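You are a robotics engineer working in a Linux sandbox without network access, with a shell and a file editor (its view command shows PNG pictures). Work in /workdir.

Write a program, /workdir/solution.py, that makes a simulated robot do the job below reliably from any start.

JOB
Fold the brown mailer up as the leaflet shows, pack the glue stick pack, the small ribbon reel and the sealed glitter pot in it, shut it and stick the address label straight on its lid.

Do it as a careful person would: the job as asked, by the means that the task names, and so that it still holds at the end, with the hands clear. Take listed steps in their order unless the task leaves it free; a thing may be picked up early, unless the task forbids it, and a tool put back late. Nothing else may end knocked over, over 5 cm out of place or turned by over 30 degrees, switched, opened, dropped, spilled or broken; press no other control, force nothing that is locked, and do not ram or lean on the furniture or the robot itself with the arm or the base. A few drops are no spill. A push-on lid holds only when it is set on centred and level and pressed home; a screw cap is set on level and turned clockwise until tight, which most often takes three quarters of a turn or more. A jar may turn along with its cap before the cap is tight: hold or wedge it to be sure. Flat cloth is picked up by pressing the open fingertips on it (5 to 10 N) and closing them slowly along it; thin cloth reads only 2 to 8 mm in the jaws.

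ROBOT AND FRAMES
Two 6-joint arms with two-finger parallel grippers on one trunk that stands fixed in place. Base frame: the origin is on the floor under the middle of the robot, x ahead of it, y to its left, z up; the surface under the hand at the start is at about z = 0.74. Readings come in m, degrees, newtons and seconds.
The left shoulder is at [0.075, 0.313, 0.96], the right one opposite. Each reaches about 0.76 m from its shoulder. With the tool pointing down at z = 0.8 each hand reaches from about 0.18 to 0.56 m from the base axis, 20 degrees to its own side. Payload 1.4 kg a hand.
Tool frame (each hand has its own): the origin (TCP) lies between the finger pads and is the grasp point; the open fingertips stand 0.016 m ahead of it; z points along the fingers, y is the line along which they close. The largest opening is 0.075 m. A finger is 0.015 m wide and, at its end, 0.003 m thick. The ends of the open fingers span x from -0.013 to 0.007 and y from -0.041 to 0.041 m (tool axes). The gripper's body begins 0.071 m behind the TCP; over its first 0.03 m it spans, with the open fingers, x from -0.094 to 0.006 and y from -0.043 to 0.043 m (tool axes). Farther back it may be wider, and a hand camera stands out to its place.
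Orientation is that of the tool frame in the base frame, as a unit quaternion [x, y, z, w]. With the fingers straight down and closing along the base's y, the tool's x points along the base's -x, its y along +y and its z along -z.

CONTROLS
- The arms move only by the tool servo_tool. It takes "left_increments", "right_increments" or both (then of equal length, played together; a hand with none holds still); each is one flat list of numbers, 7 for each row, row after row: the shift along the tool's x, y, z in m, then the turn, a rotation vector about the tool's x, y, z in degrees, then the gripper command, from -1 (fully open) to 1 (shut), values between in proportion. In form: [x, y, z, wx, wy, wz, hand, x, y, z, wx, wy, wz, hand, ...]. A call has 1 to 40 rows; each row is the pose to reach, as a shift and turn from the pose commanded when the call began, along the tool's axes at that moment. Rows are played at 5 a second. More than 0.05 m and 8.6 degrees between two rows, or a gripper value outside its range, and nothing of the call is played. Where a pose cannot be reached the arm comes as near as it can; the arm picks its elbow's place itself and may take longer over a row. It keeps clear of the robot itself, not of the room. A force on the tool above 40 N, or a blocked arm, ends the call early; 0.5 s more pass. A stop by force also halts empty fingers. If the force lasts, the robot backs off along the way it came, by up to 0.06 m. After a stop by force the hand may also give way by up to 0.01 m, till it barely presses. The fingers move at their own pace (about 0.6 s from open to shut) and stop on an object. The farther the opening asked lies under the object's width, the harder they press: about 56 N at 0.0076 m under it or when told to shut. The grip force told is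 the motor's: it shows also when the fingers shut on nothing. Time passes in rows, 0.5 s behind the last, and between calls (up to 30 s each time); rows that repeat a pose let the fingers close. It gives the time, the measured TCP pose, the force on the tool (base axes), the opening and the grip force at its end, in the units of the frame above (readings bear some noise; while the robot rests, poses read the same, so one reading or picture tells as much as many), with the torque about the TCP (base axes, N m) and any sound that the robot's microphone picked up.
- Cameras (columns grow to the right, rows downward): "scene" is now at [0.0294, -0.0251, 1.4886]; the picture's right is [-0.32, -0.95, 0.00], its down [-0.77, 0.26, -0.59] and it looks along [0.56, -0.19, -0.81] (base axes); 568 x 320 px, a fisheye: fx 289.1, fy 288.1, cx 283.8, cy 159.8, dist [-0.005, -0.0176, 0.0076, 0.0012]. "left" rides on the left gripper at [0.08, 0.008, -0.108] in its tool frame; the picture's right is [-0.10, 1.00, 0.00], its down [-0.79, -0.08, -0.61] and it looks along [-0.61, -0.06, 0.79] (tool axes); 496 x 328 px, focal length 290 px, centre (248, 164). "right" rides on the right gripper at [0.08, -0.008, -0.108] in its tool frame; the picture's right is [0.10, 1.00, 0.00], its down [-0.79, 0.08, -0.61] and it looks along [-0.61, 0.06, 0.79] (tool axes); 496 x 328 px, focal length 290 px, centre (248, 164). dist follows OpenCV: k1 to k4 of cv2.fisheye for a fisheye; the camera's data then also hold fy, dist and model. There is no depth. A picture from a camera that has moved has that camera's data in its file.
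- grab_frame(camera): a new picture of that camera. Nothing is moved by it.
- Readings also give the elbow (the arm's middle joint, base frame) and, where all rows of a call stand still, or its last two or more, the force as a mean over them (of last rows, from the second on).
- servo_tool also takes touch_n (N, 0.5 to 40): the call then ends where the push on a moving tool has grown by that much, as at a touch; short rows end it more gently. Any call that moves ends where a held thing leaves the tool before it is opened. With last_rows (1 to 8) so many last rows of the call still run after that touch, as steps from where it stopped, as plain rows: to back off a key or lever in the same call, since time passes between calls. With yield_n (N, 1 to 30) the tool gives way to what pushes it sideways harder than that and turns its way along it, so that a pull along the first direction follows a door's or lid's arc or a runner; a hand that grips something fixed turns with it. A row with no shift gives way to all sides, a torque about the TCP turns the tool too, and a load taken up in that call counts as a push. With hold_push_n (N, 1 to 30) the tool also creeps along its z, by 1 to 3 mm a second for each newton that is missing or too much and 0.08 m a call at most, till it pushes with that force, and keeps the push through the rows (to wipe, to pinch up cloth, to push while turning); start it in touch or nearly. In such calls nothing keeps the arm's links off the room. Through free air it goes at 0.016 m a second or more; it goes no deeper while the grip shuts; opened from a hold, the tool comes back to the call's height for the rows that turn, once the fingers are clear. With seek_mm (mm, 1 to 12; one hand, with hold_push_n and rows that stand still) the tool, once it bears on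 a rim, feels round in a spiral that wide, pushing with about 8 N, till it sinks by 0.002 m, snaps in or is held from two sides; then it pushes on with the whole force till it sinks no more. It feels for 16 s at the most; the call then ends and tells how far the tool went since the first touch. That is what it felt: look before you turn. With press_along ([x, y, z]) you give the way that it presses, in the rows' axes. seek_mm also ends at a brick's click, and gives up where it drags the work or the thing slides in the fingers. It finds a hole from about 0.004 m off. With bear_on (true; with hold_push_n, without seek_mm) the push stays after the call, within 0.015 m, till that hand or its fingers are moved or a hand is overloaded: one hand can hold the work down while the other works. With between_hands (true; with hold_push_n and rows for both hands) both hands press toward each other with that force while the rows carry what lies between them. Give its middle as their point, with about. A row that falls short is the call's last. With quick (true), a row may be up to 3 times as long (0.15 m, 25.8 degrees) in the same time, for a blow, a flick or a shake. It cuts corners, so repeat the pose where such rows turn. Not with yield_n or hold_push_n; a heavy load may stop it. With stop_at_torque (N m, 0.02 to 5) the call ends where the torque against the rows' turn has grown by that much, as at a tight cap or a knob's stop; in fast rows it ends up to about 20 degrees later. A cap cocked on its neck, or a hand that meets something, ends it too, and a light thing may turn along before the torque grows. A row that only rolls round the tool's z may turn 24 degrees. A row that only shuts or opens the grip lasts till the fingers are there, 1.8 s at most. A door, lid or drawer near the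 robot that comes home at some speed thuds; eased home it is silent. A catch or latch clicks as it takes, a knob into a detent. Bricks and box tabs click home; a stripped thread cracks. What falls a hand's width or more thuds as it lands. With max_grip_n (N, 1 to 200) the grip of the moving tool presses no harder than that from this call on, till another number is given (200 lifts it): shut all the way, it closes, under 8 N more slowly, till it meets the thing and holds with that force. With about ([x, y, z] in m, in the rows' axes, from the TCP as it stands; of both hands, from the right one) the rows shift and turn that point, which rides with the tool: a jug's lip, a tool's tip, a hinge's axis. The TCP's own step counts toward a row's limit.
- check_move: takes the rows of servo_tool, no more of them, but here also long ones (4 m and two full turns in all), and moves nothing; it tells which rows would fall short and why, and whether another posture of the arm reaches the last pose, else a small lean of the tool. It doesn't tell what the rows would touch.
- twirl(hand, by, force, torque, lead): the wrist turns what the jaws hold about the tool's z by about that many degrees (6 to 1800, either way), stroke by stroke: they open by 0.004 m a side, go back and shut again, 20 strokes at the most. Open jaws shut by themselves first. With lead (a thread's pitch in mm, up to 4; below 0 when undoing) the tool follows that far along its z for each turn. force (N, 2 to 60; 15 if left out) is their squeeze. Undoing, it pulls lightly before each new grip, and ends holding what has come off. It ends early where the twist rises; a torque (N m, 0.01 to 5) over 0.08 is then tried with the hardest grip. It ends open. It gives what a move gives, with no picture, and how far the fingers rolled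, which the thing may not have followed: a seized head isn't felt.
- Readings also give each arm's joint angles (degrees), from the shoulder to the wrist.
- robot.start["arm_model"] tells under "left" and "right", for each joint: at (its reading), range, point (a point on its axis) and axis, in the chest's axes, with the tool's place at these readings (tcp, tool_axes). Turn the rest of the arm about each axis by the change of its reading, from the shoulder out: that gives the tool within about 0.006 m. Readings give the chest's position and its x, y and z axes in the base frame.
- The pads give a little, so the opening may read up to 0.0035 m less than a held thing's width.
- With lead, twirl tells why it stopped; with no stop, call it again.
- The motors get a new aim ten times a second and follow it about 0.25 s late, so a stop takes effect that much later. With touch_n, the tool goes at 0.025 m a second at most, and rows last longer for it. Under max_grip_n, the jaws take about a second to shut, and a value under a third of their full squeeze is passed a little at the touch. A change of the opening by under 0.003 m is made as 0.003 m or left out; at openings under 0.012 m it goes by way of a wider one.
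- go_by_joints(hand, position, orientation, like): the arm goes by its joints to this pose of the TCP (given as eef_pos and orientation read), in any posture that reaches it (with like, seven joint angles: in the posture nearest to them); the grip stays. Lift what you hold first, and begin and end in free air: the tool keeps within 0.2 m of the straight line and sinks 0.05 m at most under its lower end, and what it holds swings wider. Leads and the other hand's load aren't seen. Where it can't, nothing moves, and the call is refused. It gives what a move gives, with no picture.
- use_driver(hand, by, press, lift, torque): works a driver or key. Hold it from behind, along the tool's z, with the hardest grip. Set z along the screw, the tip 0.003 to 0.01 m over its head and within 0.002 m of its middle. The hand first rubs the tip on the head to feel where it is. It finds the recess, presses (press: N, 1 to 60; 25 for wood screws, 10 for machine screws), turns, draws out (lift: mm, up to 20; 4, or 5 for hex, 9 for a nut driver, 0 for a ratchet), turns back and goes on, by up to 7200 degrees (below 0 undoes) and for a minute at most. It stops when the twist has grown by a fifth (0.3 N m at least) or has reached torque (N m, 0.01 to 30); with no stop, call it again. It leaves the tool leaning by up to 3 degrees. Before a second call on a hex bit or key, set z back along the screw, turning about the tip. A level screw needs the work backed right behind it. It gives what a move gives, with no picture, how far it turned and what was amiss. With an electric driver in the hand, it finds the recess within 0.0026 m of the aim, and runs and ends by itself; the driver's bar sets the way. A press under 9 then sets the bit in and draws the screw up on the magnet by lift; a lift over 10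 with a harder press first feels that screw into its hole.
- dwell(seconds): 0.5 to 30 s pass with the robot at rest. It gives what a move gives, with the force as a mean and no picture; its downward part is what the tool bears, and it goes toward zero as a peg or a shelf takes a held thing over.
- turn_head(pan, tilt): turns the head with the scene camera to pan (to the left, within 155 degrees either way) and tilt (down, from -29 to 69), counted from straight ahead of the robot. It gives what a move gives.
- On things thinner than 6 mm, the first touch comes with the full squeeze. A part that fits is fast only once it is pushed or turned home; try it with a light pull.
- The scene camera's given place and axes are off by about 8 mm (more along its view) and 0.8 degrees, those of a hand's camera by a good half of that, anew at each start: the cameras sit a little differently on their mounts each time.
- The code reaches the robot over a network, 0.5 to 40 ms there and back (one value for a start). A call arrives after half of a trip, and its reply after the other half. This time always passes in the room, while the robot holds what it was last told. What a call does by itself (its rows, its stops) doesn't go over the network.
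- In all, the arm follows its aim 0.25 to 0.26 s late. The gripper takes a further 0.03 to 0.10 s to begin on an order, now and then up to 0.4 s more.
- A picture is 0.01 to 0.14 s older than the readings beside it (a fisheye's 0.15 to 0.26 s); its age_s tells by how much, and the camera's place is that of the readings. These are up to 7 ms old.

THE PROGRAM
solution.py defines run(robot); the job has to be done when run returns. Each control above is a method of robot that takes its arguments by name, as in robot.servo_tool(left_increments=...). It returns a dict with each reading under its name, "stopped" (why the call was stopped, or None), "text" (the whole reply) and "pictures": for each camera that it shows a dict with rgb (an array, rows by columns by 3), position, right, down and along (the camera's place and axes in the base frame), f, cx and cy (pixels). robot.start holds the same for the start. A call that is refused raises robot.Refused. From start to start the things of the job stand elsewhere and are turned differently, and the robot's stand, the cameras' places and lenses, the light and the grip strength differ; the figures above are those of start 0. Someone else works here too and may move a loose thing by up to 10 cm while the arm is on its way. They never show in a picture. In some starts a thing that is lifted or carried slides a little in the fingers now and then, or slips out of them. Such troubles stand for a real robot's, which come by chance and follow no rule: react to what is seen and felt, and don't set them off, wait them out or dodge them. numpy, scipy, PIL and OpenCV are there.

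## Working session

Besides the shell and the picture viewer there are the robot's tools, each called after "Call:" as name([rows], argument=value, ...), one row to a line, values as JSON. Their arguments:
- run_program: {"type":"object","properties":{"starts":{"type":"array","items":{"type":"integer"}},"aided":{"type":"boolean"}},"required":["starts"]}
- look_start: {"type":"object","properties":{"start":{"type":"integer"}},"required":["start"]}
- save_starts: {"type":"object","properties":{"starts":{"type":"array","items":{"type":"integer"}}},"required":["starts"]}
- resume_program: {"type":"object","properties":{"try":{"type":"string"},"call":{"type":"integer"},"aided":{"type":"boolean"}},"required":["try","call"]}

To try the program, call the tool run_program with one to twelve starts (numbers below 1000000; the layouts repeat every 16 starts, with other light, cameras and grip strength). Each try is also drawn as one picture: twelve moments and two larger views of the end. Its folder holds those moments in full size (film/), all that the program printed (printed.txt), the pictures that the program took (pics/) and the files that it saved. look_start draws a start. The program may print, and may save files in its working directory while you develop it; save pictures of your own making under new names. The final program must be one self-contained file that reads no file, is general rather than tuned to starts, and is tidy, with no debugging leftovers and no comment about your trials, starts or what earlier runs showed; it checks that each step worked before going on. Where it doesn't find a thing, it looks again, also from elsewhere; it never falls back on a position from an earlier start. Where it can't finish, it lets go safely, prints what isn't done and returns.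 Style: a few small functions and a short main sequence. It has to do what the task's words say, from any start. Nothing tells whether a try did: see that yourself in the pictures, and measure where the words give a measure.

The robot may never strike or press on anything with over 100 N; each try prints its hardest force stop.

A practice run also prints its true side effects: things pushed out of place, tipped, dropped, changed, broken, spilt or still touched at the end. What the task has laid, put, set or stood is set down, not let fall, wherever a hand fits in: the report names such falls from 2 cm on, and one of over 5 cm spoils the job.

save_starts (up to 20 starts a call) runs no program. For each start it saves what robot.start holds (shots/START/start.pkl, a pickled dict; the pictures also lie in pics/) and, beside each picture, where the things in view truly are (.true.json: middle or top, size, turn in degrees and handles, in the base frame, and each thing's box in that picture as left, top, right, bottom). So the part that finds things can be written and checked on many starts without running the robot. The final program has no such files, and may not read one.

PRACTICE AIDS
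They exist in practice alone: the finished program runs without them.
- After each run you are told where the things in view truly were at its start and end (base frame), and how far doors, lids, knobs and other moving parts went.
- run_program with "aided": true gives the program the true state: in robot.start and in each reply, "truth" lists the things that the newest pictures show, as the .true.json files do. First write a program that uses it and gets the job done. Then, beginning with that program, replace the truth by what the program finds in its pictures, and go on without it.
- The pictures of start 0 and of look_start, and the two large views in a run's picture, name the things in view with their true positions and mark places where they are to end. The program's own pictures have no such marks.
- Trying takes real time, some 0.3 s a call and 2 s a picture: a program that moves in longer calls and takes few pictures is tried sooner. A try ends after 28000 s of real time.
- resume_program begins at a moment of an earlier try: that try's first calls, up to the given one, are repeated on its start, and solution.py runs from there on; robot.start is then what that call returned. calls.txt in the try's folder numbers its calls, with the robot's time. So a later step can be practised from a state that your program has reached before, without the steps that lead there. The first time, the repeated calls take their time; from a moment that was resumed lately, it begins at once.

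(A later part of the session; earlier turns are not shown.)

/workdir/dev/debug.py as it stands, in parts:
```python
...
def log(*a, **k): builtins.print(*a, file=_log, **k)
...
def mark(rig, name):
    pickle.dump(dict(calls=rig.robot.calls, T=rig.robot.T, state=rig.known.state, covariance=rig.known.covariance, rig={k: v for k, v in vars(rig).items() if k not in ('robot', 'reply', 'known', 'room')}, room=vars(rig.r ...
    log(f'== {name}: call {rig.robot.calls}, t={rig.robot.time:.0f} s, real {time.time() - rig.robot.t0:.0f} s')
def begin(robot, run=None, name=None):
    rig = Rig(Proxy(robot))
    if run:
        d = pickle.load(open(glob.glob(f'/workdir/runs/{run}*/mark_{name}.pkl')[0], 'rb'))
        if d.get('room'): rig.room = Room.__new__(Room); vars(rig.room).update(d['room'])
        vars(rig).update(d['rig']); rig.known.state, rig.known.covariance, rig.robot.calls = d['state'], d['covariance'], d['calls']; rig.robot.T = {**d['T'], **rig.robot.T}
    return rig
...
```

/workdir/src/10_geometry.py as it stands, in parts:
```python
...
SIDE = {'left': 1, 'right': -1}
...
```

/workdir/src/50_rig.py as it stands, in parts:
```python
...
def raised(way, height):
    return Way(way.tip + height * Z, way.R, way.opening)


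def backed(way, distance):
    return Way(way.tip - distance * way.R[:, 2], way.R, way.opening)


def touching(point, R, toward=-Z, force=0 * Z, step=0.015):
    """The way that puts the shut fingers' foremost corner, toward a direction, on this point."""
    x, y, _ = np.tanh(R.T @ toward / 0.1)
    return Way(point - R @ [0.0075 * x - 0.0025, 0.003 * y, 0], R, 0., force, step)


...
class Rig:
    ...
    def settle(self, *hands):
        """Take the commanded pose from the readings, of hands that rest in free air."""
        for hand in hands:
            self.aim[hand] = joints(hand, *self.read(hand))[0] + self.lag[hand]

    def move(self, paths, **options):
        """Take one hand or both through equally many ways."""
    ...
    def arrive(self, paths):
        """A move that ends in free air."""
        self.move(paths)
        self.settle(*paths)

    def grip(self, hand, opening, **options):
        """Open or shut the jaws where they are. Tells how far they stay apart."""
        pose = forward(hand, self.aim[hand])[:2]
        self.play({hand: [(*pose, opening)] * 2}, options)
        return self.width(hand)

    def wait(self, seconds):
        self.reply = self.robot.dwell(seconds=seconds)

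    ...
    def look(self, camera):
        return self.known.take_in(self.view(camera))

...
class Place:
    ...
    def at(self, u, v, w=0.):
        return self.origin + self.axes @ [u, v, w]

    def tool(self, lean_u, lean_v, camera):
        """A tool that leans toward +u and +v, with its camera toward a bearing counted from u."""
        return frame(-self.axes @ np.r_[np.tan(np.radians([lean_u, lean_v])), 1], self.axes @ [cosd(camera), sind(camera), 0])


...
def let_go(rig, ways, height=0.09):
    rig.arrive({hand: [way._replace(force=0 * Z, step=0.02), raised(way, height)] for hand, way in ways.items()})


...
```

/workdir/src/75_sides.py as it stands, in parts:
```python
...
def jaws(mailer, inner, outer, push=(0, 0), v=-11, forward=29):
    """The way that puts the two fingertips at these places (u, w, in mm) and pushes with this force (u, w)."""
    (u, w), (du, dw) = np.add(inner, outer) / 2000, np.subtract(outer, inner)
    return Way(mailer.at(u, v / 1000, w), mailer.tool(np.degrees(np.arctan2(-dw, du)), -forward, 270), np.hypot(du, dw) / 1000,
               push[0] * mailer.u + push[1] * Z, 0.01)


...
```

```bash
cd /workdir; cat src/40_vision.py src/60_shift.py
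```

```text
# ---------------------------------------------------------------- fitting the model to pictures

ARM = {'left': slice(0, 11), 'right': slice(11, 22)}
MOUNT = {'left': slice(22, 28), 'right': slice(28, 34), 'scene': slice(34, 40)}
JITTER, POSE, ANGLES = slice(40, 46), slice(46, 49), slice(49, 49 + len(CREASES))
ARM_SPREAD = [.01, .006, .004, .7, .7, 1, 1, 1, 3, 2, 2]
ARM_DRIFT = [.0005] * 3 + [0, 0, .05, .05, .05, .15, .15, .15]
MOUNT_SPREAD = {'left': [.003] * 3 + [.4] * 3, 'right': [.003] * 3 + [.4] * 3, 'scene': [.006] * 3 + [.6] * 3}
JITTER_SPREAD = {'left': [.001] * 3 + [.25] * 3, 'right': [.001] * 3 + [.25] * 3, 'scene': [.0003] * 3 + [.03] * 3}

View = namedtuple('View', 'name picture poses openings brown light')


def make_view(name, picture, poses, openings):
    rgb = cv2.GaussianBlur(np.float32(picture['rgb']), (0, 0), 0.6)
    return View(name, picture, poses, openings, rgb[..., 0] - rgb[..., 2], rgb.mean(2))


def true_camera(state, view):
    """The camera's true place and axes, and how each entry of the state moves it."""
    place, axes = camera_of(view.picture)
    twists = np.zeros((len(state), 6))
    if view.name in SIDE:
        tip, R = view.poses[view.name]
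        true_tip, true_R, twists[ARM[view.name]] = as_it_is(view.name, state[ARM[view.name]], tip, R)
        place, axes = true_tip + true_R @ R.T @ (place - tip), true_R @ R.T @ axes
    twists[MOUNT[view.name]] = twists[JITTER] = np.vstack([shifts(axes.T), turns(axes.T, place)])
    error = state[MOUNT[view.name]] + state[JITTER]
    return (place + axes @ error[:3], axes @ spin(error[3:])), twists


def behind_arms(state, view, eye, points):
    """Which points an arm hides from the eye."""
    balls = np.vstack([arm_balls(hand, *as_it_is(hand, state[ARM[hand]], *view.poses[hand])[:2], view.openings[hand])
                       for hand in SIDE])
    balls = balls[np.linalg.norm(balls[:, :3] - eye, axis=1) > 0.08]
    rays, centres = points - eye, balls[:, :3] - eye
    along = np.clip(unit(rays) @ centres.T, 0, np.linalg.norm(rays, axis=1)[:, None])
    misses = (centres ** 2).sum(1) + along ** 2 - 2 * along * (unit(rays) @ centres.T)
    return (misses < (balls[:, 3] + 0.003) ** 2).any(1)


Edges = namedtuple('Edges', 'index pixels steps shade J')


def visible_edges(state, view, chosen=slice(None)):
    """The rim points that should show as edges, with their pixels, a pixel's step outward and their Jacobian.

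    Where more card lies beyond an edge, its shade tells whether that should be lighter (1) or darker (-1).
    """
    camera, camera_twists = true_camera(state, view)
    eye, index = camera[0], np.arange(len(RIM_PANEL))[chosen]
    R, t, twists = fold(state[POSE], state[ANGLES])
    faces = R[:, :, 2] * np.sign(((eye - t) * R[:, :, 2]).sum(1) - HALF_CARD)[:, None]
    panel = RIM_PANEL[index]
    out, face = np.einsum('nij,nj->ni', R[panel], RIM_OUT[index]), faces[panel]
    points = np.einsum('nij,nj->ni', R[panel], RIM_POINT[index]) + t[panel] + HALF_CARD * face
    rays, pixel = unit(points - eye), np.linalg.norm(points - eye, axis=1)[:, None] / view.picture['f']
    normal = unit(np.cross(np.cross(face, out), rays))
    normal *= np.sign((normal * out).sum(1))[:, None]
    step = normal * pixel
    shows = (first_hit(R, t, eye, points - 2 * step - 0.0005 * out) == panel) & ((points - eye) @ camera[1][:, 2] > 0.04)
    beyond = first_hit(R, t, eye, points + 2 * step + 0.002 * normal)
    shade = np.where(beyond < 0, 0, np.fix(2.5 * (faces[beyond, 2].clip(0) - face[:, 2].clip(0))).clip(-1, 1))
    shows &= ((beyond < 0) | (shade != 0)) & ~behind_arms(state, view, eye, points)
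    points = points - 2 * HALF_CARD * face * (RIM_CUT[index] & (shade > 0) & ((face * normal).sum(1) < 0))[:, None]
    wrench = np.hstack([normal, np.cross(points, normal)]) / pixel
    J = -wrench @ camera_twists.T
    J[:, POSE.start:] = wrench @ twists.T * np.hstack([np.ones((len(index), 3)), RIM_CARRIED[index]])
    pixels = project(view.picture, camera, points)
    shows &= ((pixels > 3) & (pixels < np.array(view.brown.shape[::-1]) - 4)).all(1)
    steps = project(view.picture, camera, points + step) - pixels
    return Edges(*(column[shows] for column in (index, pixels, steps, shade, J)))


def edge_offsets(view, edges, reach):
    """How many pixels farther out than expected the edges lie; nan where none is within reach."""
    offsets = np.arange(-np.ceil(np.max(reach, initial=1)) - 1, np.ceil(np.max(reach, initial=1)) + 1.1, 0.5)
    spots = edges.pixels[:, None] + offsets[:, None] * edges.steps[:, None]
    inner = edges.shade[:, None] != 0
    profile = np.where(inner, -0.5 * edges.shade[:, None] * sample(view.light, spots), sample(view.brown, spots))
    fall, offsets = np.nan_to_num(profile[:, :-3] - profile[:, 3:]), offsets[:-3] + 0.75
    least = np.where(inner, 0.06, 0.15) * (np.abs(profile[:, :-3]) + 15)
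    peak = (fall[:, 1:-1] >= fall[:, :-2]) & (fall[:, 1:-1] >= fall[:, 2:]) & (fall > least)[:, 1:-1]
    worth = peak * fall[:, 1:-1] * (1 - (offsets[1:-1] / np.reshape(reach, (-1, 1)) / 1.2) ** 2)
    best, rows = worth.argmax(1) + 1, np.arange(len(spots))
    a, b, c = (fall[rows, best + k] for k in (-1, 0, 1))
    return np.where(worth.max(1) > 0, offsets[best] + 0.25 * (a - c) / (a - 2 * b + c - 1e-6), np.nan)


def support(state, view, chosen=slice(None)):
    """For each rim point that should show, how well it lies on an edge (0 to 1)."""
    return np.nan_to_num(np.exp(-(edge_offsets(view, visible_edges(state, view, chosen), 3) / 1.5) ** 2))


def refine(mean, covariance, view, state, narrowings=(1, .7, .5, .35, .2, .1, .05, 0)):
    """One picture's update of a Kalman filter, iterated from this state."""
    prior, spread = np.linalg.inv(covariance), covariance
    for narrowing in narrowings:
        edges = visible_edges(state, view)
        reach = np.clip(2.5 * narrowing * np.sqrt((edges.J @ covariance * edges.J).sum(1)), 3, 40)
        offsets = edge_offsets(view, edges, reach)
        J, reach, offsets = (a[np.isfinite(offsets)] for a in (edges.J, reach, offsets))
        change = 0 * state
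        for _ in range(4):
            weights = 0.4 / (1 + ((offsets - J @ change) * 3 / reach) ** 2) ** 2 * 3 / reach
            spread = np.linalg.inv(prior + J.T * weights @ J)
            change = spread @ (J.T @ (weights * offsets) - prior @ (state - mean))
        state = state + change
    return state, (spread + spread.T) / 2


def scan_crease(state, view, crease, span):
    """The state with this crease at the angle, within the span, that fits the picture best."""
    k, trials = CREASES.index(crease), []
    for change in np.arange(-span, span + 1, 3.):
        trial = state.copy()
        trial[ANGLES.start + k] += change
        fits = support(trial, view, RIM_CARRIED[:, k])
        trials.append(((fits - 0.2).sum() - (change / span) ** 2, trial))
    return max(trials, key=lambda trial: trial[0])[1]


def search_pose(state, view, yaws):
    """The state with the mailer at the place and the yaw where its outline matches the picture best."""
    camera, cell, half = true_camera(state, view)[0], 0.004, 80
    xs, ys = np.arange(-0.12, 0.95, cell), np.arange(-0.7, 0.7, cell)
    table = np.stack(np.broadcast_arrays(xs[:, None], ys, TABLE), -1)
    brown = np.nan_to_num(sample(view.brown / (view.light + 20), project(view.picture, camera, table)))
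    brown = np.float32(np.clip(brown - np.median(brown[100:200, 100:250]).clip(max=0.05), 0, 0.2))
    trials = []
    for yaw in yaws:
        R, t, _ = fold([*state[POSE][:2], yaw], state[ANGLES])
        shape = np.zeros((2 * half + 1,) * 2, np.uint8)
        for panel, Q, shift in zip(PANELS.values(), R, t):
            rays = panel.outline @ Q.T + shift - camera[0]
            flat = camera[0][:2] + rays[:, :2] * (TABLE - camera[0][2]) / rays[:, 2:] - state[POSE][:2]
            cv2.fillPoly(shape, [np.int32(np.round(flat[:, ::-1] / cell + half))], 1)
        inside, around = shape - cv2.erode(shape, np.ones((7, 7))), cv2.dilate(shape, np.ones((7, 7))) - shape
        match = cv2.matchTemplate(brown, np.float32(inside / inside.sum() - around / around.sum()), cv2.TM_CCORR)
        i, j = np.unravel_index(match.argmax(), match.shape)
        trials.append((match[i, j], xs[i + half], ys[j + half], yaw))
    state = state.copy()
    state[POSE] = max(trials)[1:]
    return state


def fingertip_pixels(light, expected):
    """Where the dark fingertips end near the expected pixels; nan if that isn't clear."""
    found = []
    for x, y in np.int32(expected):
        window = cv2.resize(light[y - 26:y + 34, x - 30:x + 30], None, fx=4, fy=4)
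        labels = cv2.connectedComponents(np.uint8(window < (np.percentile(window[-30:], 15) + np.median(window[:24])) / 2))[1]
        ys, xs = np.nonzero(labels == np.bincount(labels[-1], minlength=2)[1:].argmax() + 1)
        top = ys.min(initial=len(labels))
        found.append([xs[ys < top + 6].mean() / 4 + x - 30.4, top / 4 + y - 26.5] if 0 < top < 210 else [np.nan] * 2)
    return np.array(found)


class Estimate:
    """All that is known of the arms' errors, the cameras' mounts and the mailer."""

    def __init__(self):
        spread = np.r_[ARM_SPREAD, ARM_SPREAD, *MOUNT_SPREAD.values(), np.ones(9), [0.5] * len(CREASES)]
        self.state, self.covariance = np.zeros(len(spread)), np.diag(spread ** 2)

    @property
    def pose(self):
        return self.state[POSE].copy()

    def angle(self, crease):
        return self.state[ANGLES][CREASES.index(crease)]

    def spread(self, crease):
        return np.sqrt(self.covariance.diagonal()[ANGLES][CREASES.index(crease)])

    def doubt(self, entries, spread):
        self.covariance[entries, entries] += np.diag(np.square(spread))

    def reset(self, entries, values, spread):
        self.state[entries] = values
        self.covariance[entries, :] = self.covariance[:, entries] = 0
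        self.doubt(entries, spread)

    def expect(self, crease, angle, spread=10):
        k = ANGLES.start + CREASES.index(crease)
        self.reset(slice(k, k + 1), angle, [spread])

    def take_in(self, view):
        """Fit the model to a picture. Tells whether it fitted; if not, the estimate stays as it was."""
        self.reset(JITTER, 0, JITTER_SPREAD[view.name])
        if view.name in SIDE:
            self.doubt(ARM[view.name], ARM_DRIFT)
        state, covariance = refine(self.state, self.covariance, view, self.state)
        doubtful = [crease for crease in CREASES if self.spread(crease) > 5]
        for crease in doubtful:
            state = scan_crease(state, view, crease, 3 * round(self.spread(crease)))
        if doubtful:
            state, covariance = refine(self.state, self.covariance, view, state, (.1, .05, 0, 0))
        fits = support(state, view)
        if len(fits) < 20 or fits.mean() < 0.5:
            return False
        self.state, self.covariance = state, covariance
        return True

    def take_in_fingertips(self, views):
        """Tie a hand's camera to its fingertips, from pictures with one opening and changing backgrounds."""
        view = views[-1]
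        camera, twists = true_camera(self.state, view)
        tip, R, _ = as_it_is(view.name, self.state[ARM[view.name]], *view.poses[view.name])
        points = np.array([tip + R @ [0.005, s * (view.openings[view.name] / 2 + 0.0015), 0] for s in (-1, 1)])
        expected = project(view.picture, camera, points)
        missed = (fingertip_pixels(np.percentile([v.light for v in views], 75, axis=0), expected) - expected).ravel()
        J = np.zeros((4, len(self.state)))
        for k in range(len(self.state))[MOUNT[view.name]]:
            moved = points - 1e-3 * (twists[k, :3] + np.cross(twists[k, 3:], points))
            J[:, k] = 1e3 * (project(view.picture, camera, moved) - expected).ravel()
        J, missed = J[np.isfinite(missed)], missed[np.isfinite(missed)]
        gain = self.covariance @ J.T @ np.linalg.inv(J @ self.covariance @ J.T + np.eye(len(J)))
        self.state, self.covariance = self.state + gain @ missed, self.covariance - gain @ J @ self.covariance


# ---------------------------------------------------------------- sliding the blank about

class Room:
    """Where the table is free, from a picture of it with the flat blank."""
    CELL, CORNER = 0.004, np.array([0.1, -0.6])

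    def __init__(self, state, view):
        cells = np.stack(np.meshgrid(np.arange(190), np.arange(300), indexing='ij'), -1) * self.CELL + self.CORNER
        table, camera, mailer = np.dstack([cells, np.full(cells.shape[:2], TABLE)]), true_camera(state, view)[0], Place(state[POSE])
        pixels = project(view.picture, camera, table)
        light = np.log(np.nan_to_num(sample(view.light, pixels)) + 10)
        tint = np.nan_to_num(sample(view.brown / (view.light + 10), pixels))
        hidden = cv2.dilate(np.uint8(panel_at((table - mailer.origin) @ mailer.axes) >= 0), np.ones((7, 7))) > 0
        hidden |= behind_arms(state, view, camera[0], table.reshape(-1, 3)).reshape(hidden.shape)
        middle = ~hidden & (np.linalg.norm(cells - [0.45, -0.05], axis=2) < 0.25)
        plain = (np.abs(tint - np.median(tint[middle])) < 0.1) & (np.abs(light - np.median(light[middle])) < 0.5)
        plain &= np.hypot(*np.gradient(cv2.GaussianBlur(light, (0, 0), 0.7))) < 0.05
        on_table = (plain & ~hidden)[:, 75:225].sum(1) > 0.4 * (~hidden)[:, 75:225].sum(1)
        first = min(60, np.convolve(on_table, np.ones(6), 'valid').argmax())
        taken = ~plain & ~hidden
        taken[:first + 4] = False
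        taken = cv2.morphologyEx(np.uint8(taken), cv2.MORPH_OPEN, np.ones((2, 2)))
        self.edge = self.CORNER[0] + first * self.CELL
        self.distance = cv2.distanceTransform(1 - taken, cv2.DIST_L2, 5) * self.CELL

    def clearance(self, points):
        cell = np.int32(np.clip((points[..., :2] - self.CORNER) / self.CELL + 0.5, 0, np.array(self.distance.shape) - 1))
        return self.distance[cell[..., 0], cell[..., 1]]

    def place_for(self, outline, yaw, wish):
        """The pose nearest to the one wished at which these points (u, v) are clear of other things."""
        places = np.array([(x, y) for x in np.arange(max(0.33, self.edge + 0.06), 0.46, 0.01) for y in np.arange(-0.25, 0.2, 0.01)])
        lack = np.maximum(0, 0.02 - self.clearance(places[:, None] + outline @ spin(yaw * Z)[:2, :2].T))
        return np.r_[places[np.argmin(np.linalg.norm(places - wish, axis=1) + 20 * lack.mean(1) + 5 * lack.max(1))], yaw]


OUTER = np.flatnonzero(np.all([panel_at(RIM_POINT + 0.02 * RIM_OUT @ spin(a * Z)) < 0 for a in (-50, 0, 50)], axis=0))
CENTRE = np.r_[np.argwhere(PANEL_MAP >= 0).mean(0)[::-1] / 1000 - 0.3, 0]
DRAG_RADIUS = 0.115  # the mean distance of the blank's friction from its centre


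def strokes():
    """Pushes on the flat blank: the rim point, the pole about which the blank then turns, and the turn."""
    found = []
    for k in OUTER[::2]:
        for push in -RIM_OUT[k] @ np.array([spin(a * Z) for a in (-10, 0, 10)]):
            lever = np.cross(RIM_POINT[k] - CENTRE, push)[2] + 1e-6
            pole = CENTRE + np.cross(Z, push) * DRAG_RADIUS ** 2 / lever
            reach = np.linalg.norm(RIM_POINT[k] - pole) * np.sign(lever)
            found += [(k, pole, np.degrees(length / reach)) for length in (0.025, 0.05, 0.08, 0.12, 0.17, 0.23)
                      if length < 0.09 + abs(lever)]
    return found


def pivoted(pose, pole, turn):
    return np.r_[(Place(pose).at(*pole) - spin((pose[2] + turn) * Z) @ pole)[:2], pose[2] + turn]


def misses(poses, goal):
    """How far poses are from the goal, with a degree of yaw counted as 1.5 mm."""
    centres = [p[..., 0] + 1j * (p[..., 1] + CENTRE[1] * np.exp(1j * np.radians(p[..., 2]))) for p in (poses, goal)]
    return np.hypot(np.abs(centres[0] - centres[1]), 0.0015 * wrap(poses[..., 2] - goal[2]))


def followed(poses, changes):
    """Poses after changes that are given in their own axes."""
    shift = (changes[..., 0] + 1j * changes[..., 1]) * np.exp(1j * np.radians(poses[..., 2]))
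    return poses + np.stack(np.broadcast_arrays(shift.real, shift.imag, changes[..., 2]), -1)


def pushing_ways(rig, room, poses, k):
    """A hand and its fingertip's ways along the table that push this rim point through the poses."""
    clear = [room.clearance(RIM_POINT[OUTER] @ Place(pose).axes.T + Place(pose).origin).min() for pose in poses]
    spots = [(poses[0], 0.014)] + [(pose, 0.004) for pose in poses]
    tips = np.array([Place(pose).at(*(RIM_POINT[k] + gap * RIM_OUT[k])[:2]) for pose, gap in spots])
    pushes = unit(np.gradient(tips, axis=0))
    if min(clear) < min(0.008, clear[0]) or room.clearance(tips).min() < 0.03 or tips[:, 0].min() < max(room.edge + 0.015, 0.25):
        return None
    for lean in 0, 15, 30, 40:
        for hand in sorted(SIDE, key=lambda hand: -SIDE[hand] * tips[0, 1]):
            ways = [touching(tip, from_shoulder(hand, tip, lean, 0, 90), force=0.7 * push - 1.5 * Z, step=0.006) for tip, push in zip(tips, pushes)]
            if all(way.R[:, 2] @ push > -0.1 for way, push in zip(ways, pushes)) and rig.reaches(hand, [*ways, raised(ways[0], 0.09)], 5):
                return hand, ways


def turn_flat_blank(rig, room, goal):
    """Push the blank by its rim till it lies near the goal, each time by the best first of two strokes."""
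    pushes = strokes()
    changes = np.array([pivoted(np.zeros(3), pole, turn) for _, pole, turn in pushes])
    for _ in range(10):
        pose = rig.known.pose
        if misses(pose, goal) < 0.025:
            return
        ends = followed(pose, changes)
        later = misses(followed(ends[:, None], changes[::5]), goal).min(1)
        for best in np.argsort(0.4 * misses(ends, goal) + np.minimum(misses(ends, goal), later + 0.01)):
            k, pole, turn = pushes[best]
            plan = pushing_ways(rig, room, [pivoted(pose, pole, part) for part in np.linspace(0, turn, 7)], k)
            if plan:
                break
        else:
            break
        hand, ways = plan
        come_down(rig, {hand: ways[0]})
        rig.move({hand: [ways[0]._replace(force=0 * Z, step=0.004), *ways]})
        let_go(rig, {hand: ways[-1]})
        park(rig, hand)
        rig.known.reset(POSE, ends[best], (0.01, 0.01, 5))
        locate(rig)
    if misses(rig.known.pose, goal) > 0.05:
        raise Trouble('the blank could not be turned')
```

```bash
cd /workdir; cat src/70_fold.py dev/r18.py dev/r19.py; cat mk.sh lg.sh
```

```text
# ---------------------------------------------------------------- bending creases

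class Hinge:
    """A point of a crease, with the directions of its panel when flat and when folded square."""

    def __init__(self, rig, crease, at=0., angles=None):
        panel, known = PANELS[crease], rig.known
        R, t, _ = fold(known.pose, [(angles or {}).get(name, known.angle(name)) for name in CREASES])
        R, t = R[NAMES.index(panel.parent)], t[NAMES.index(panel.parent)]
        self.point = R @ (panel.crease + at * np.abs(np.cross(panel.way, Z))) + t
        self.flat, self.square = R @ panel.way, R @ Z
        self.crease, self.length = crease, np.ptp(panel.outline @ np.cross(panel.way, Z))

    def along(self, angle):
        return cosd(angle) * self.flat + sind(angle) * self.square

    def push(self, angle, radius, R, effort=1., gap=0., opening=0.):
        """The way in which a fingertip holds the panel at this angle from its outer side; of open fingers, the rear one."""
        normal = self.along(angle + 90)
        force = effort * CREASE_STIFFNESS * self.length * (0.45 * angle + 5.5) / radius * normal
        way = touching(self.point + radius * self.along(angle) - (HALF_CARD + gap) * normal, R, normal, force)
        return way._replace(tip=way.tip - (opening / 2 + 0.003 * (opening > 0)) * self.outer(R), opening=opening)

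    def outer(self, R):
        return R[:, 1] * np.sign(R[:, 1] @ self.flat)


CREASE_STIFFNESS = 0.0367  # N m per degree of spring-back and metre of crease
LEANING = 76               # the back wall rests at this angle till the side walls are rolled
KEPT = 0.6                 # the part of a bend that stays after it has been held


def bear(rig, hand, way, direction):
    """Push on along a direction till the soft arm has truly come to this way."""
    extra = 0.
    for _ in range(3):
        lack = (way.tip + FLEX * way.force - rig.pose(hand)[0]) @ direction
        if abs(lack) < 0.0015:
            break
        extra = np.clip(extra + 1.2 * lack, -0.025, 0.025)
        rig.move({hand: [way._replace(tip=way.tip + extra * direction)]})


def edge_way(hinge, R, opening, radius, angle, height=0., force=0 * Z, step=0.012):
    """The way that puts the outer finger's pad at a panel's edge."""
    return Way(hinge.point + radius * hinge.along(angle) + (height - HALF_CARD) * Z - opening / 2 * hinge.outer(R), R, opening, force, step)


def lift_edge(rig, hand, hinge, R, opening, radius, newtons, top):
    """Press a pad against the edge of a panel that lies flat, and lead it up along its arc by friction."""
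    way = lambda *args, **options: edge_way(hinge, R, opening, *args, **options)
    rig.move({hand: [way(radius + 0.012, 0, -0.005, step=0.004)]})
    floor = (rig.pose(hand)[0] - way(radius, 0).tip)[2]
    lifted = lambda angle, lift: way(radius, angle, floor, lift * hinge.along(angle + 90) - newtons * hinge.along(angle))
    ways = [way(radius + 0.012, 0, floor), way(radius - 0.004, 0, floor - 0.001, step=0.004), lifted(0, -1)]
    rig.move({hand: ways + [lifted(angle, 0.27 * newtons * min(1, angle / 20)) for angle in range(10, top + 1, 10)]})
    for lift in 0.32, 0.36, 0.4, 0.45:
        out = rig.pose(hand)[0] - way(0, 0, floor).tip
        if out[2] > radius * sind(top - 10):
            break
        rig.move({hand: [lifted(top, lift * newtons)]})
    return floor


def ease_edge(rig, hand, hinge, R, opening, radius, newtons, top, floor):
    """Let a lifted edge spring back, and take the pad off it."""
    angles = np.linspace(top, KEPT * top, 4)
    ways = [edge_way(hinge, R, opening, radius, a, floor, part * (2 * hinge.along(a + 90) - newtons * hinge.along(a)))
            for a, part in zip(angles, (1, 0.7, 0.4, 0))]
    off = edge_way(hinge, R, opening, radius + 0.015, angles[-1])
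    rig.arrive({hand: [*ways[1:], off, raised(off, 0.03)]})


def start_back_wall(rig, front_hand, near):
    """Hold the back wall down and lift the blank's front edge, which leaves the lid standing off the table."""
    mailer, lid_hand, camera = rig.mailer(), OTHER[front_hand], 90 - 90 * near
    hinge = Hinge(rig, 'back', 0.03 * near)
    hinge.flat = -hinge.flat
    hold, R = touching(mailer.at(0.03 * near, 0.085, 0.003), mailer.tool(0, 30, camera)), mailer.tool(0, -6, camera)
    come_down(rig, {lid_hand: hold, front_hand: edge_way(hinge, R, 0.03, 0.168, 0)})
    press(rig, lid_hand, hold, 18)
    floor = lift_edge(rig, front_hand, hinge, R, 0.03, 0.156, 8, 60)
    rig.wait(6)
    ease_edge(rig, front_hand, hinge, R, 0.03, 0.156, 8, 60, floor)
    let_go(rig, {lid_hand: hold})
    rig.known.expect('back', 30, 8)


def bend(rig, hand, hinge, way, start, top, seconds=10):
    """Lead a panel along these ways to the top angle, hold it there, and let it spring back."""
    rig.move({hand: [way(angle, effort=min(1, (angle - start + 5) / 25)) for angle in np.linspace(start, top, 12)]})
    bear(rig, hand, way(top), hinge.along(top + 90))
    rig.wait(seconds)
    ways = [way(top - (1 - KEPT) * top * part, effort=1 - part) for part in np.linspace(0.2, 1, 5)]
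    ways.append(way(KEPT * top, effort=0, gap=0.015))
    rig.arrive({hand: [*ways, backed(ways[-1], 0.07)]})
    rig.known.expect(hinge.crease, KEPT * top, 6)


def bend_back_wall(rig, front_hand, near, top):
    """Hold the base and push the back wall over from behind."""
    mailer, lid_hand, camera = rig.mailer(), OTHER[front_hand], 90 - 90 * near
    hinge, now = Hinge(rig, 'back'), rig.known.angle('back')

    def way(angle, effort=1., gap=0.):
        radius = np.interp(angle, (45, 70, 90, 110, 135), (0.18, 0.115, 0.09, 0.07, 0.056))
        R = mailer.tool(0, np.interp(angle, (38, 58, 112), (40, 62, 10)), camera)
        push = hinge.push(angle, radius, R, effort * np.interp(angle, (138, 148), (1, 1.7)), gap)
        return push._replace(force=push.force - np.interp(angle, (130, 145), (0.35, 0.1)) * np.linalg.norm(push.force) * hinge.along(angle))

    first = way(now, effort=0, gap=0.023)
    rig.arrive({lid_hand: [backed(first, 0.12), backed(first, 0.04), first]})
    bend(rig, lid_hand, hinge, way, now, top)
    rig.known.expect('lid', 0, 4)


def start_front_wall(rig, front_hand, near):
    """Put a finger under the front wall while the base stands off the table, press the base down and lift the wall a little."""
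    mailer, lid_hand, camera = rig.mailer(), OTHER[front_hand], 90 - 90 * near
    hinge, R = Hinge(rig, 'front', 0.03 * near), mailer.tool(0, -55, camera)
    hold = touching(mailer.at(0.03 * near, 0.01, 0.003), mailer.tool(0, 25, camera))
    way = lambda angle, **options: hinge.push(angle, 0.04, R, **options)
    first = way(14, effort=0)
    rig.arrive({front_hand: [backed(first, 0.12), backed(first, 0.06), first], lid_hand: [raised(hold, 0.09), raised(hold, 0.05), raised(hold, 0.03)]})
    press(rig, lid_hand, hold, 18)
    bend(rig, front_hand, hinge, way, 14, 38, 1)
    let_go(rig, {lid_hand: hold})


def carry(rig, goal):
    """Take the mailer by its standing flap and slide it to the goal."""
    start, back = rig.known.pose, rig.known.angle('back')
    places = [Place(pose) for pose in np.linspace(start, [*goal[:2], start[2] + wrap(goal[2] - start[2])], 7)]
    ways = [Way(place.at(0, 0.0515 + 0.177 * cosd(back), 0.177), place.tool(38, 0, 0), step=0.015) for place in places]
    first, last = ways[0]._replace(opening=OPEN), ways[-1]._replace(opening=0.04)
    rig.arrive({'right': [backed(first, 0.05), first]})
    if rig.grip('right', 0) < 0.001:
        raise Trouble('the flap was missed')
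    rig.move({'right': [way._replace(tip=way.tip + 0.004 * Z) for way in ways] + ways[-1:]})
    rig.grip('right', last.opening)
    rig.arrive({'right': [backed(last, 0.05)]})
    rig.known.reset(POSE, goal, (0.006, 0.006, 4))
    park(rig, 'right')


def nudge(rig, hand, hinge, radius, R, end):
    """Push a wall to an angle at which the friction of its crease will keep it."""
    start = rig.known.angle(hinge.crease)
    sense = np.sign(end - start)

    def way(angle, gap=0., moment=0.):
        normal = sense * hinge.along(angle + 90)
        return touching(hinge.point + radius * hinge.along(angle) - (HALF_CARD + gap) * normal, R, normal, moment / radius * normal)

    first, last = way(start, 0.024), way(end, 0, 0.12)
    rig.arrive({hand: [backed(first, 0.06), first]})
    rig.move({hand: [way(start), last]})
    rig.arrive({hand: [first, backed(first, 0.06)]})
    rig.known.expect(hinge.crease, end, 3)


def lean_lid(rig):
    hold = hold_base(rig, 'left', 12)
    nudge(rig, 'right', Hinge(rig, 'back', 0.05), 0.13, rig.mailer().tool(42, -30, 0), LEANING)
    let_go(rig, {'left': hold})


def bend_front_wall(rig, top):
    """Hold the base and push the front wall over with the pad of an open hand."""
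    mailer, hinge, now = rig.mailer(), Hinge(rig, 'front', 0.065), rig.known.angle('front')
    hold = touching(mailer.at(0.082, 0.022, 0.003), mailer.tool(35, -3, 179))

    def way(angle, **options):
        push = hinge.push(angle, 0.042, mailer.tool(-32, -28, 180), opening=np.interp(angle, (40, 110), (0.05, 0.02)), **options)
        return push._replace(tip=push.tip + 0.011 * (hinge.along(angle) - hinge.along(max(angle, 62))))

    first = way(now, effort=0)
    first = first._replace(tip=first.tip + 0.012 * hinge.flat)
    outside = hold._replace(tip=hold.tip + 0.04 * mailer.u - 0.02 * mailer.v + 0.06 * Z)
    rig.arrive({'right': [raised(outside, 0.05), outside, raised(hold, 0.012)], 'left': [raised(first, h) for h in (0.1, 0.05, 0.02)]})
    press(rig, 'right', hold, 20)
    rig.move({'left': [first._replace(step=0.004)]})
    bend(rig, 'left', hinge, way, now, top)
    rig.arrive({'right': [hold._replace(step=0.02), outside, raised(outside, 0.05)]})


def hold_base(rig, hand, newtons=18):
    """Press the middle of the base down, from the hand's own side."""
    mailer = rig.mailer(hand)
    hold = touching(mailer.at(0.02, 0.005, 0.003), mailer.tool(35, -20, -10))
    come_down(rig, {hand: hold})
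    press(rig, hand, hold, newtons)
    return hold


def bend_ear(rig, hand, wall, top=148):
    """Push an ear round its crease, low down so that its wall isn't bent back."""
    mailer, ear = rig.mailer(hand), f'{hand} {wall} ear'
    hinge, now = Hinge(rig, ear, 0.061 if wall == 'back' else -0.061), rig.known.angle(ear)
    tools = ((35, 0, 260), (30, -33, 207)) if wall == 'back' else ((16, -20, 220), (31, 4, 210))

    def way(angle, effort=1., gap=0.):
        push = hinge.push(angle, 0.036, mailer.tool(*between(angle, (-25, 140), tools)), 0.65 * effort, gap)
        return push._replace(force=push.force - effort * (angle > 90) * Z)

    first = way(now, effort=0, gap=0.016)
    rig.arrive({hand: [backed(first, 0.1), backed(first, 0.04), first]})
    bend(rig, hand, hinge, way, now, top)


def square_walls(rig):
    """Push the back and front walls upright against their ears, with the base held."""
    mailer = rig.mailer()
    beside = Way(mailer.at(0.17, 0.02, 0.16), mailer.tool(40, 0, 0))
    rig.arrive({'right': [beside]})
    nudge(rig, 'right', Hinge(rig, 'back', 0.108), 0.112, beside.R, 97)
    rig.arrive({'right': [beside]})
    nudge(rig, 'right', Hinge(rig, 'front', 0.068), 0.044, mailer.tool(30, -14, 0), 96)
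    for wall in 'front', 'back':
        rig.known.expect(wall, 89, 2)
def test(robot):
    rig = begin(robot, '057', 'carried')
    rig.grip('right', 0)
    lean_lid(rig)
    park(rig, *SIDE); locate(rig)
    mark(rig, 'leant')
    bend_front_wall(rig, 146)
    cheat(rig); park(rig, *SIDE); locate(rig)
    mark(rig, 'front')
def test(robot):
    rig = begin(robot, '059', 'front')
    for hand in 'left', 'right':
        hold = hold_base(rig, OTHER[hand], 20)
        bend_ear(rig, hand, 'back'); bend_ear(rig, hand, 'front')
        if hand == 'left':
            let_go(rig, {'right': hold}); park(rig, *SIDE); locate(rig); cheat(rig)
    mark(rig, 'ears')
    raise_side(rig, hand)
    mark(rig, 'gripped')
    crease_top(rig, hand)
    mark(rig, 'creased')
    cheat(rig)
    square_walls(rig)
    mark(rig, 'square')
    roll_side(rig, hand)
    mark(rig, 'side')
#!/bin/bash
cd /workdir; cat src/[1-8]*.py dev/debug.py "$@" > solution.py; python3 -c "import ast;ast.parse(open('solution.py').read())"
#!/bin/bash
d=$(ls -d /workdir/runs/${1}* | tail -1); echo $d; cat $d/log.txt | sed -E "s/ \| \([0-9 -]+\) (-?[0-9]+) t/ |\1 t/" | cut -c1-${2:-215}
```

```bash
cd /workdir; cat > dev/r21.py <<'EOF'
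def test(robot):
    rig = begin(robot, '061', 'square'); hand = 'right'
    rig.robot.calls = 160
    rig.lag = {h: np.zeros(6) for h in SIDE}; rig.settle(*SIDE)
    mailer = rig.mailer(hand)
    way = lambda *args: jaws(mailer, *args)
    rig.grip(hand, 0, max_grip_n=12)
    rig.grip(hand, 0, max_grip_n=200)
    mark(rig, 'pinched')
    rig.grip(hand, 0.014)
    rig.grip(hand, 0.022)
    rig.grip(hand, 0.03)
    w = way((70, 9), (100, 9))
    rig.arrive({hand: [backed(w._replace(opening=0.03), 0.09)]})
    rig.wait(2)
    rig.look('scene'); rig.look('right')
EOF
./mk.sh dev/r21.py
```

```text
(no output)
```

Call:
resume_program(try="062_start9", call=160, aided=true)

```text
start 9: the program ran to its end; ended at 400 s after 9 calls; force stops 0; side effects: order box is still touched; picture: runs/063_start9/film.png
truly, at the start (base frame, m): brown mailer middle [0.428, 0.02, 0.741], turned -122.0 degrees; glue stick pack middle [0.567, 0.437, 0.757], turned -169.0 degrees; brown mailer inside top [0.431, 0.018, 0.743], turned -122.0 degrees; small ribbon reel middle [0.495, 0.286, 0.764], turned 36.0 degrees; sealed glitter pot middle [0.448, 0.405, 0.765], turned 146.0 degrees; address label middle [0.488, -0.289, 0.815], turned -122.0 degrees; label feeder middle [0.527, -0.314, 0.777], turned -122.0 degrees; brown mailer right inner wall middle [0.336, -0.128, 0.741], turned to -0.0 degrees (shut 90.0, open 0.0); brown mailer right wall top middle [0.351, -0.103, 0.741], turned to -0.0 degrees (shut 90.0, open 0.0); order parts board middle [0.49, 0.346, 0.746], turned -90.0 degrees; brown mailer right back ear middle [0.436, -0.112, 0.741], turned to 0.0 degrees (shut 90.0, open 0.0); brown mailer right outer wall middle [0.367, -0.078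, 0.741], turned to -0.0 degrees (shut 90.0, open 0.0); brown mailer right lid wing middle [0.509, -0.144, 0.741], turned to 0.0 degrees (shut 90.0, open 0.0); brown mailer right front ear middle [0.306, -0.031, 0.741], turned to -0.0 degrees (shut 90.0, open 0.0)
truly, at the end (base frame, m): brown mailer middle [0.388, -0.017, 0.741], turned -92.0 degrees; address label middle [0.474, -0.299, 0.815], turned -114.0 degrees; brown mailer back wall middle [0.439, -0.019, 0.768], turned to 90.2 degrees (shut 90.0, open 0.0); brown mailer left back ear middle [0.42, 0.067, 0.767], turned to 88.4 degrees (shut 90.0, open 0.0); brown mailer front wall middle [0.335, -0.015, 0.768], turned to 87.1 degrees (shut 90.0, open 0.0); brown mailer left front ear middle [0.361, 0.071, 0.768], turned to 83.6 degrees (shut 90.0, open 0.0); brown mailer right wall top middle [0.384, -0.102, 0.795], turned to 76.4 degrees (shut 90.0, open 0.0); brown mailer right front ear middle [0.354, -0.101, 0.768], turned to 89.4 degrees (shut 90.0, open 0.0); brown mailer left outer wall middle [0.392, 0.098, 0.742], turned to 0.3 degrees (shut 90.0, open 0.0); brown mailer right inner wall middle [0.385, -0.099, 0.77], turned to 102.6 degrees (shut 90.0, open 0.0); brown mailer right outer wall middle [0.384, -0.106, 0.768], turned to 89.6 degrees (shut 90.0, open 0.0); brown mailer lid middle [0.438, -0.019, 0.844], turned to 1.2 degrees (shut 90.0, open 0.0); brown mailer right lid wing middle [0.434, -0.115, 0.845], turned to 1.2 degrees (shut 90.0, open 0.0); brown mailer right back ear middle [0.413, -0.103, 0.767], turned to 89.5 degrees (shut 90.0, open 0.0); brown mailer left lid wing middle [0.442, 0.077, 0.845], turned to 0.1 degrees (shut 90.0, open 0.0); brown mailer left inner wall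 middle [0.395, 0.156, 0.742], turned to -0.0 degrees (shut 90.0, open 0.0)
truly, parts that move: brown mailer right inner wall turns from 90 (shut) to 0 (open) degrees: -0 at the start, -0 to 107.7 on the way, 102.6 at the end; brown mailer right wall top turns from 90 (shut) to 0 (open) degrees: -0 at the start, -0 to 76.4 on the way, 76.4 at the end; brown mailer right back ear turns from 90 (shut) to 0 (open) degrees: 0 at the start, 0 to 91.1 on the way, 89.5 at the end; brown mailer right outer wall turns from 90 (shut) to 0 (open) degrees: -0 at the start, -0 to 90.5 on the way, 89.6 at the end; brown mailer right lid wing turns from 90 (shut) to 0 (open) degrees: 0 at the start, 0 to 1.4 on the way, 1.2 at the end; brown mailer right front ear turns from 90 (shut) to 0 (open) degrees: -0 at the start, -0 to 91 on the way, 89.4 at the end; brown mailer back wall turns from 90 (shut) to 0 (open) degrees: 91 at the start, 90.2 to 91 on the way, 90.2 at the end; brown mailer left back ear turns from 90 (shut) to 0 (open) degrees: 88.4 at the start, 88.4 to 88.4 on the way, 88.4 at the end
```

```bash
cd /workdir; ./lg.sh
```

```text
/workdir/runs/063_start9
161 grip r(87 -12 7) F(0 0 -0) w8.8/30N |-92 t0 back=90 front=87 LbackE=88 LfrontE=84 RbackE=90 RfrontE=90 Rinner=108 Router=90
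162 grip r(87 -12 7) F(0 1 0) w8.8/30N |-92 t0 back=90 front=87 LbackE=88 LfrontE=84 RbackE=90 RfrontE=90 Rinner=108 Router=90
== pinched: call 162, t=394 s, real 7 s
163 grip r(87 -12 7) F(-1 -0 0) w13.6/0N |-92 t0 back=90 front=87 LbackE=88 LfrontE=84 RbackE=90 RfrontE=89 Rinner=104 Router=90
164 grip r(87 -12 7) F(-0 -0 1) w21.8/0N |-92 t0 back=90 front=87 LbackE=88 LfrontE=84 RbackE=90 RfrontE=89 Rinner=103 Router=90
165 grip r(87 -12 7) F(0 0 0) w29.6/0N |-92 t0 back=90 front=87 LbackE=88 LfrontE=84 RbackE=90 RfrontE=89 Rinner=103 Router=90
166 arrive: r(87 -54 86) e(2 0 -1) F(-1 2 -1) w30 |-92 t0 back=90 front=87 LbackE=88 LfrontE=84 RbackE=90 RfrontE=89 Rinner=103 Router=90
167 wait 2 |-92 t0 back=90 front=87 LbackE=88 LfrontE=84 RbackE=90 RfrontE=89 Rinner=103 Router=90
168   look scene ok n98 0.60  (395 -17 -91) front=90~2 back=90~1 LfrontE=84~2 LbackE=88~2 RfrontE=85~2 RbackE=89~2 Router=34~1 Rtop=31~2 Rinner=12~2 |-92 t0 back=90 front=87 LbackE=88 LfrontE=84 RbackE=90 RfrontE=89
169   look right FAIL n187 0.23 dtip(0 0 0) (395 -17 -91) front=90~2 back=90~1 LfrontE=84~2 LbackE=88~2 RfrontE=85~2 RbackE=89~2 Router=34~1 Rtop=31~2 Rinner=12~2 |-92 t0 back=90 front=87 LbackE=88 LfrontE=84 RbackE
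```

```bash
cd /workdir; ls runs/063_start9 runs/063_start9/pics runs/063_start9/film; cat runs/063_start9/printed.txt | head; tail -12 runs/063_start9/calls.txt | cut -c1-250; grep -il "click" runs/06*/*.txt
```

```text
runs/063_start9:
calls.txt
film
film.png
log.txt
mark_pinched.pkl
pics
printed.txt
solution.py
view0168.pkl
view0169.pkl

runs/063_start9/film:
00_373s.png
01_373s.png
02_393s.png
03_393s.png
04_393s.png
05_393s.png
06_400s.png
07_400s.png
08_400s.png
09_400s.png
10_400s.png
11_400s.png

runs/063_start9/pics:
217_scene.json
217_scene.png
218_right.json
218_right.png
158 390.0 s servo_tool
159 390.7 s servo_tool
160 391.9 s servo_tool
161 393.0 s servo_tool
162 393.7 s servo_tool
163 394.4 s servo_tool
164 395.3 s servo_tool
165 396.2 s servo_tool
166 397.4 s servo_tool
167 399.9 s dwell
168 399.9 s grab_frame
169 399.9 s grab_frame
```

View /workdir/runs/063_start9/film.png

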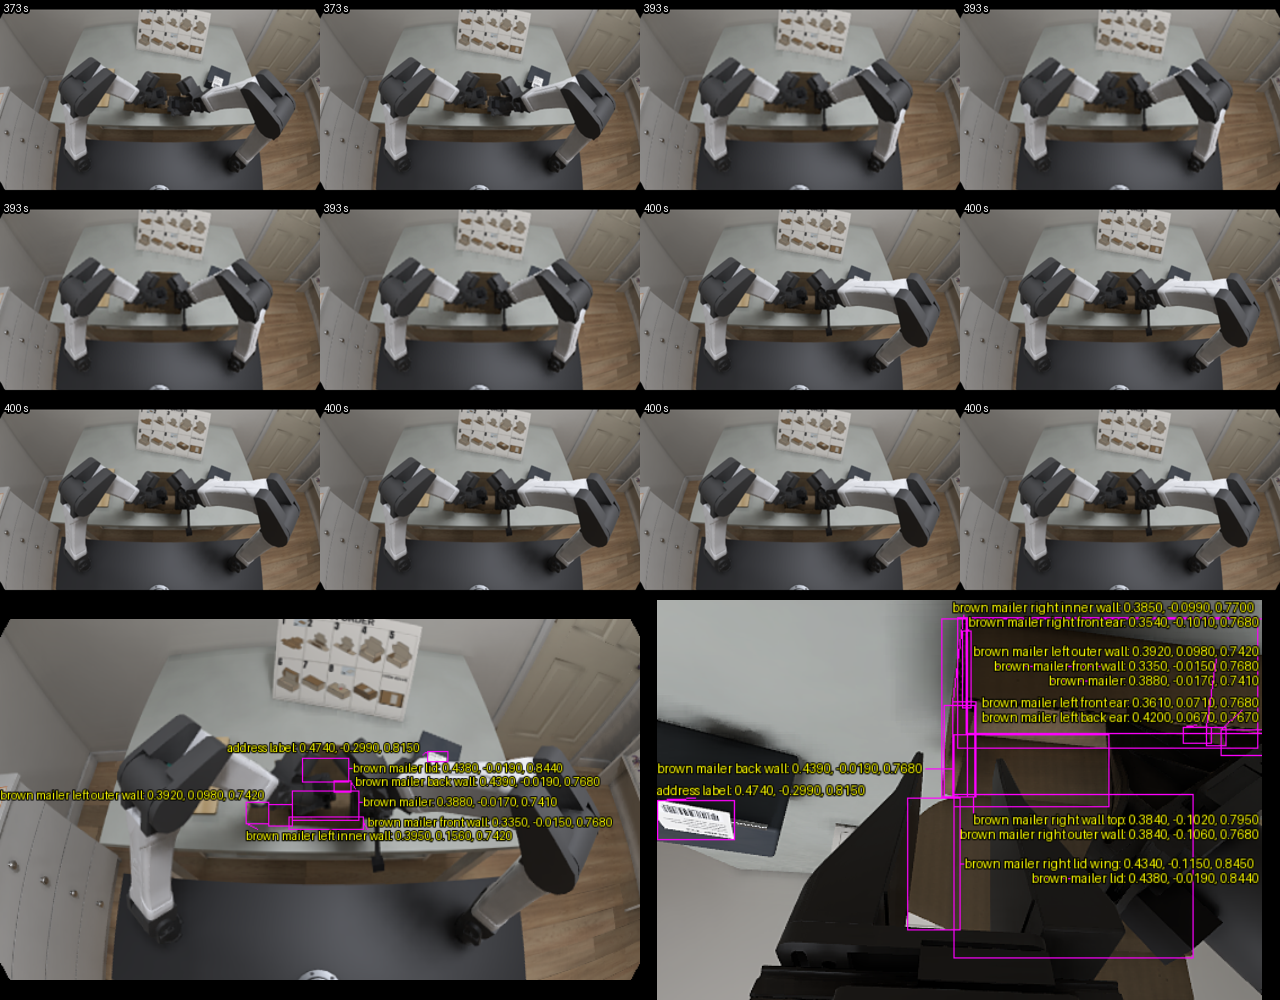

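```bash
cd /workdir; cat > dev/r21.py <<'EOF'
def test(robot):
    rig = begin(robot, '061', 'square'); hand = 'right'
    rig.robot.calls = 167
    rig.lag = {h: np.zeros(6) for h in SIDE}; rig.settle(*SIDE)
    mailer = rig.mailer(hand)
    log(list(robot.start.keys()))
    R = mailer.tool(0, -29, 270)
    top = touching(mailer.at(0.0845, -0.005, 0.058), R)._replace(opening=0.0)
    rig.arrive({hand: [raised(top, 0.03), raised(top, 0.012)]})
    for n in 0, 2, 5, 9, 14:
        rig.move({hand: [top._replace(force=-n * Z, step=0.005)]})
    log(rig.reply['text'][-400:])
    let_go(rig, {hand: top}, 0.04)
    rig.wait(2)
EOF
./mk.sh dev/r21.py
```

```text
(no output)
```

Call:
resume_program(try="063_start9", call=167, aided=true)

```text
start 9: the program ran to its end; ended at 411 s after 8 calls; force stops 0; side effects: order box is still touched; picture: runs/064_start9/film.png
truly, at the start (base frame, m): brown mailer middle [0.428, 0.02, 0.741], turned -122.0 degrees; glue stick pack middle [0.567, 0.437, 0.757], turned -169.0 degrees; brown mailer inside top [0.431, 0.018, 0.743], turned -122.0 degrees; small ribbon reel middle [0.495, 0.286, 0.764], turned 36.0 degrees; sealed glitter pot middle [0.448, 0.405, 0.765], turned 146.0 degrees; address label middle [0.488, -0.289, 0.815], turned -122.0 degrees; label feeder middle [0.527, -0.314, 0.777], turned -122.0 degrees; brown mailer right inner wall middle [0.336, -0.128, 0.741], turned to -0.0 degrees (shut 90.0, open 0.0); brown mailer right wall top middle [0.351, -0.103, 0.741], turned to -0.0 degrees (shut 90.0, open 0.0); order parts board middle [0.49, 0.346, 0.746], turned -90.0 degrees; brown mailer right back ear middle [0.436, -0.112, 0.741], turned to 0.0 degrees (shut 90.0, open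 0.0); brown mailer right outer wall middle [0.367, -0.078, 0.741], turned to -0.0 degrees (shut 90.0, open 0.0); brown mailer right lid wing middle [0.509, -0.144, 0.741], turned to 0.0 degrees (shut 90.0, open 0.0); brown mailer right front ear middle [0.306, -0.031, 0.741], turned to -0.0 degrees (shut 90.0, open 0.0)
truly, at the end (base frame, m): brown mailer middle [0.388, -0.017, 0.741], turned -92.0 degrees; brown mailer inside top [0.392, -0.017, 0.743], turned -92.0 degrees; address label middle [0.474, -0.299, 0.815], turned -114.0 degrees; brown mailer back wall middle [0.439, -0.019, 0.768], turned to 90.1 degrees (shut 90.0, open 0.0); brown mailer right lid wing middle [0.435, -0.115, 0.845], turned to 1.2 degrees (shut 90.0, open 0.0); brown mailer left back ear middle [0.42, 0.067, 0.767], turned to 88.3 degrees (shut 90.0, open 0.0); brown mailer front wall middle [0.336, -0.015, 0.768], turned to 88.5 degrees (shut 90.0, open 0.0); brown mailer right wall top middle [0.384, -0.102, 0.794], turned to 94.8 degrees (shut 90.0, open 0.0); brown mailer left front ear middle [0.361, 0.071, 0.767], turned to 83.6 degrees (shut 90.0, open 0.0); brown mailer left outer wall middle [0.393, 0.098, 0.742], turned to 0.3 degrees (shut 90.0, open 0.0); brown mailer right inner wall middle [0.385, -0.099, 0.768], turned to 84.4 degrees (shut 90.0, open 0.0); brown mailer right outer wall middle [0.384, -0.106, 0.768], turned to 89.5 degrees (shut 90.0, open 0.0); brown mailer lid middle [0.439, -0.019, 0.844], turned to -0.2 degrees (shut 90.0, open 0.0); brown mailer tuck flap middle [0.44, -0.019, 0.917], turned to -0.4 degrees (shut 90.0, open 0.0); brown mailer left lid wing middle [0.443, 0.077, 0.845], turned to 0.1 degrees (shut 90.0, open 0.0); brown mailer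 left inner wall middle [0.395, 0.157, 0.742], turned to -0.0 degrees (shut 90.0, open 0.0)
truly, parts that move: brown mailer right inner wall turns from 90 (shut) to 0 (open) degrees: -0 at the start, -0 to 107.7 on the way, 84.4 at the end; brown mailer right wall top turns from 90 (shut) to 0 (open) degrees: -0 at the start, -0 to 94.8 on the way, 94.8 at the end; brown mailer right back ear turns from 90 (shut) to 0 (open) degrees: 0 at the start, 0 to 0 on the way, 0 at the end; brown mailer right outer wall turns from 90 (shut) to 0 (open) degrees: -0 at the start, -0 to 90.2 on the way, 89.5 at the end; brown mailer right lid wing turns from 90 (shut) to 0 (open) degrees: 0 at the start, 0 to 1.2 on the way, 1.2 at the end; brown mailer right front ear turns from 90 (shut) to 0 (open) degrees: -0 at the start, -0 to 89.7 on the way, 89.4 at the end; brown mailer back wall turns from 90 (shut) to 0 (open) degrees: 90.2 at the start, 90.1 to 90.2 on the way, 90.1 at the end; brown mailer left back ear turns from 90 (shut) to 0 (open) degrees: 88.4 at the start, 88.3 to 88.4 on the way, 88.3 at the end
```

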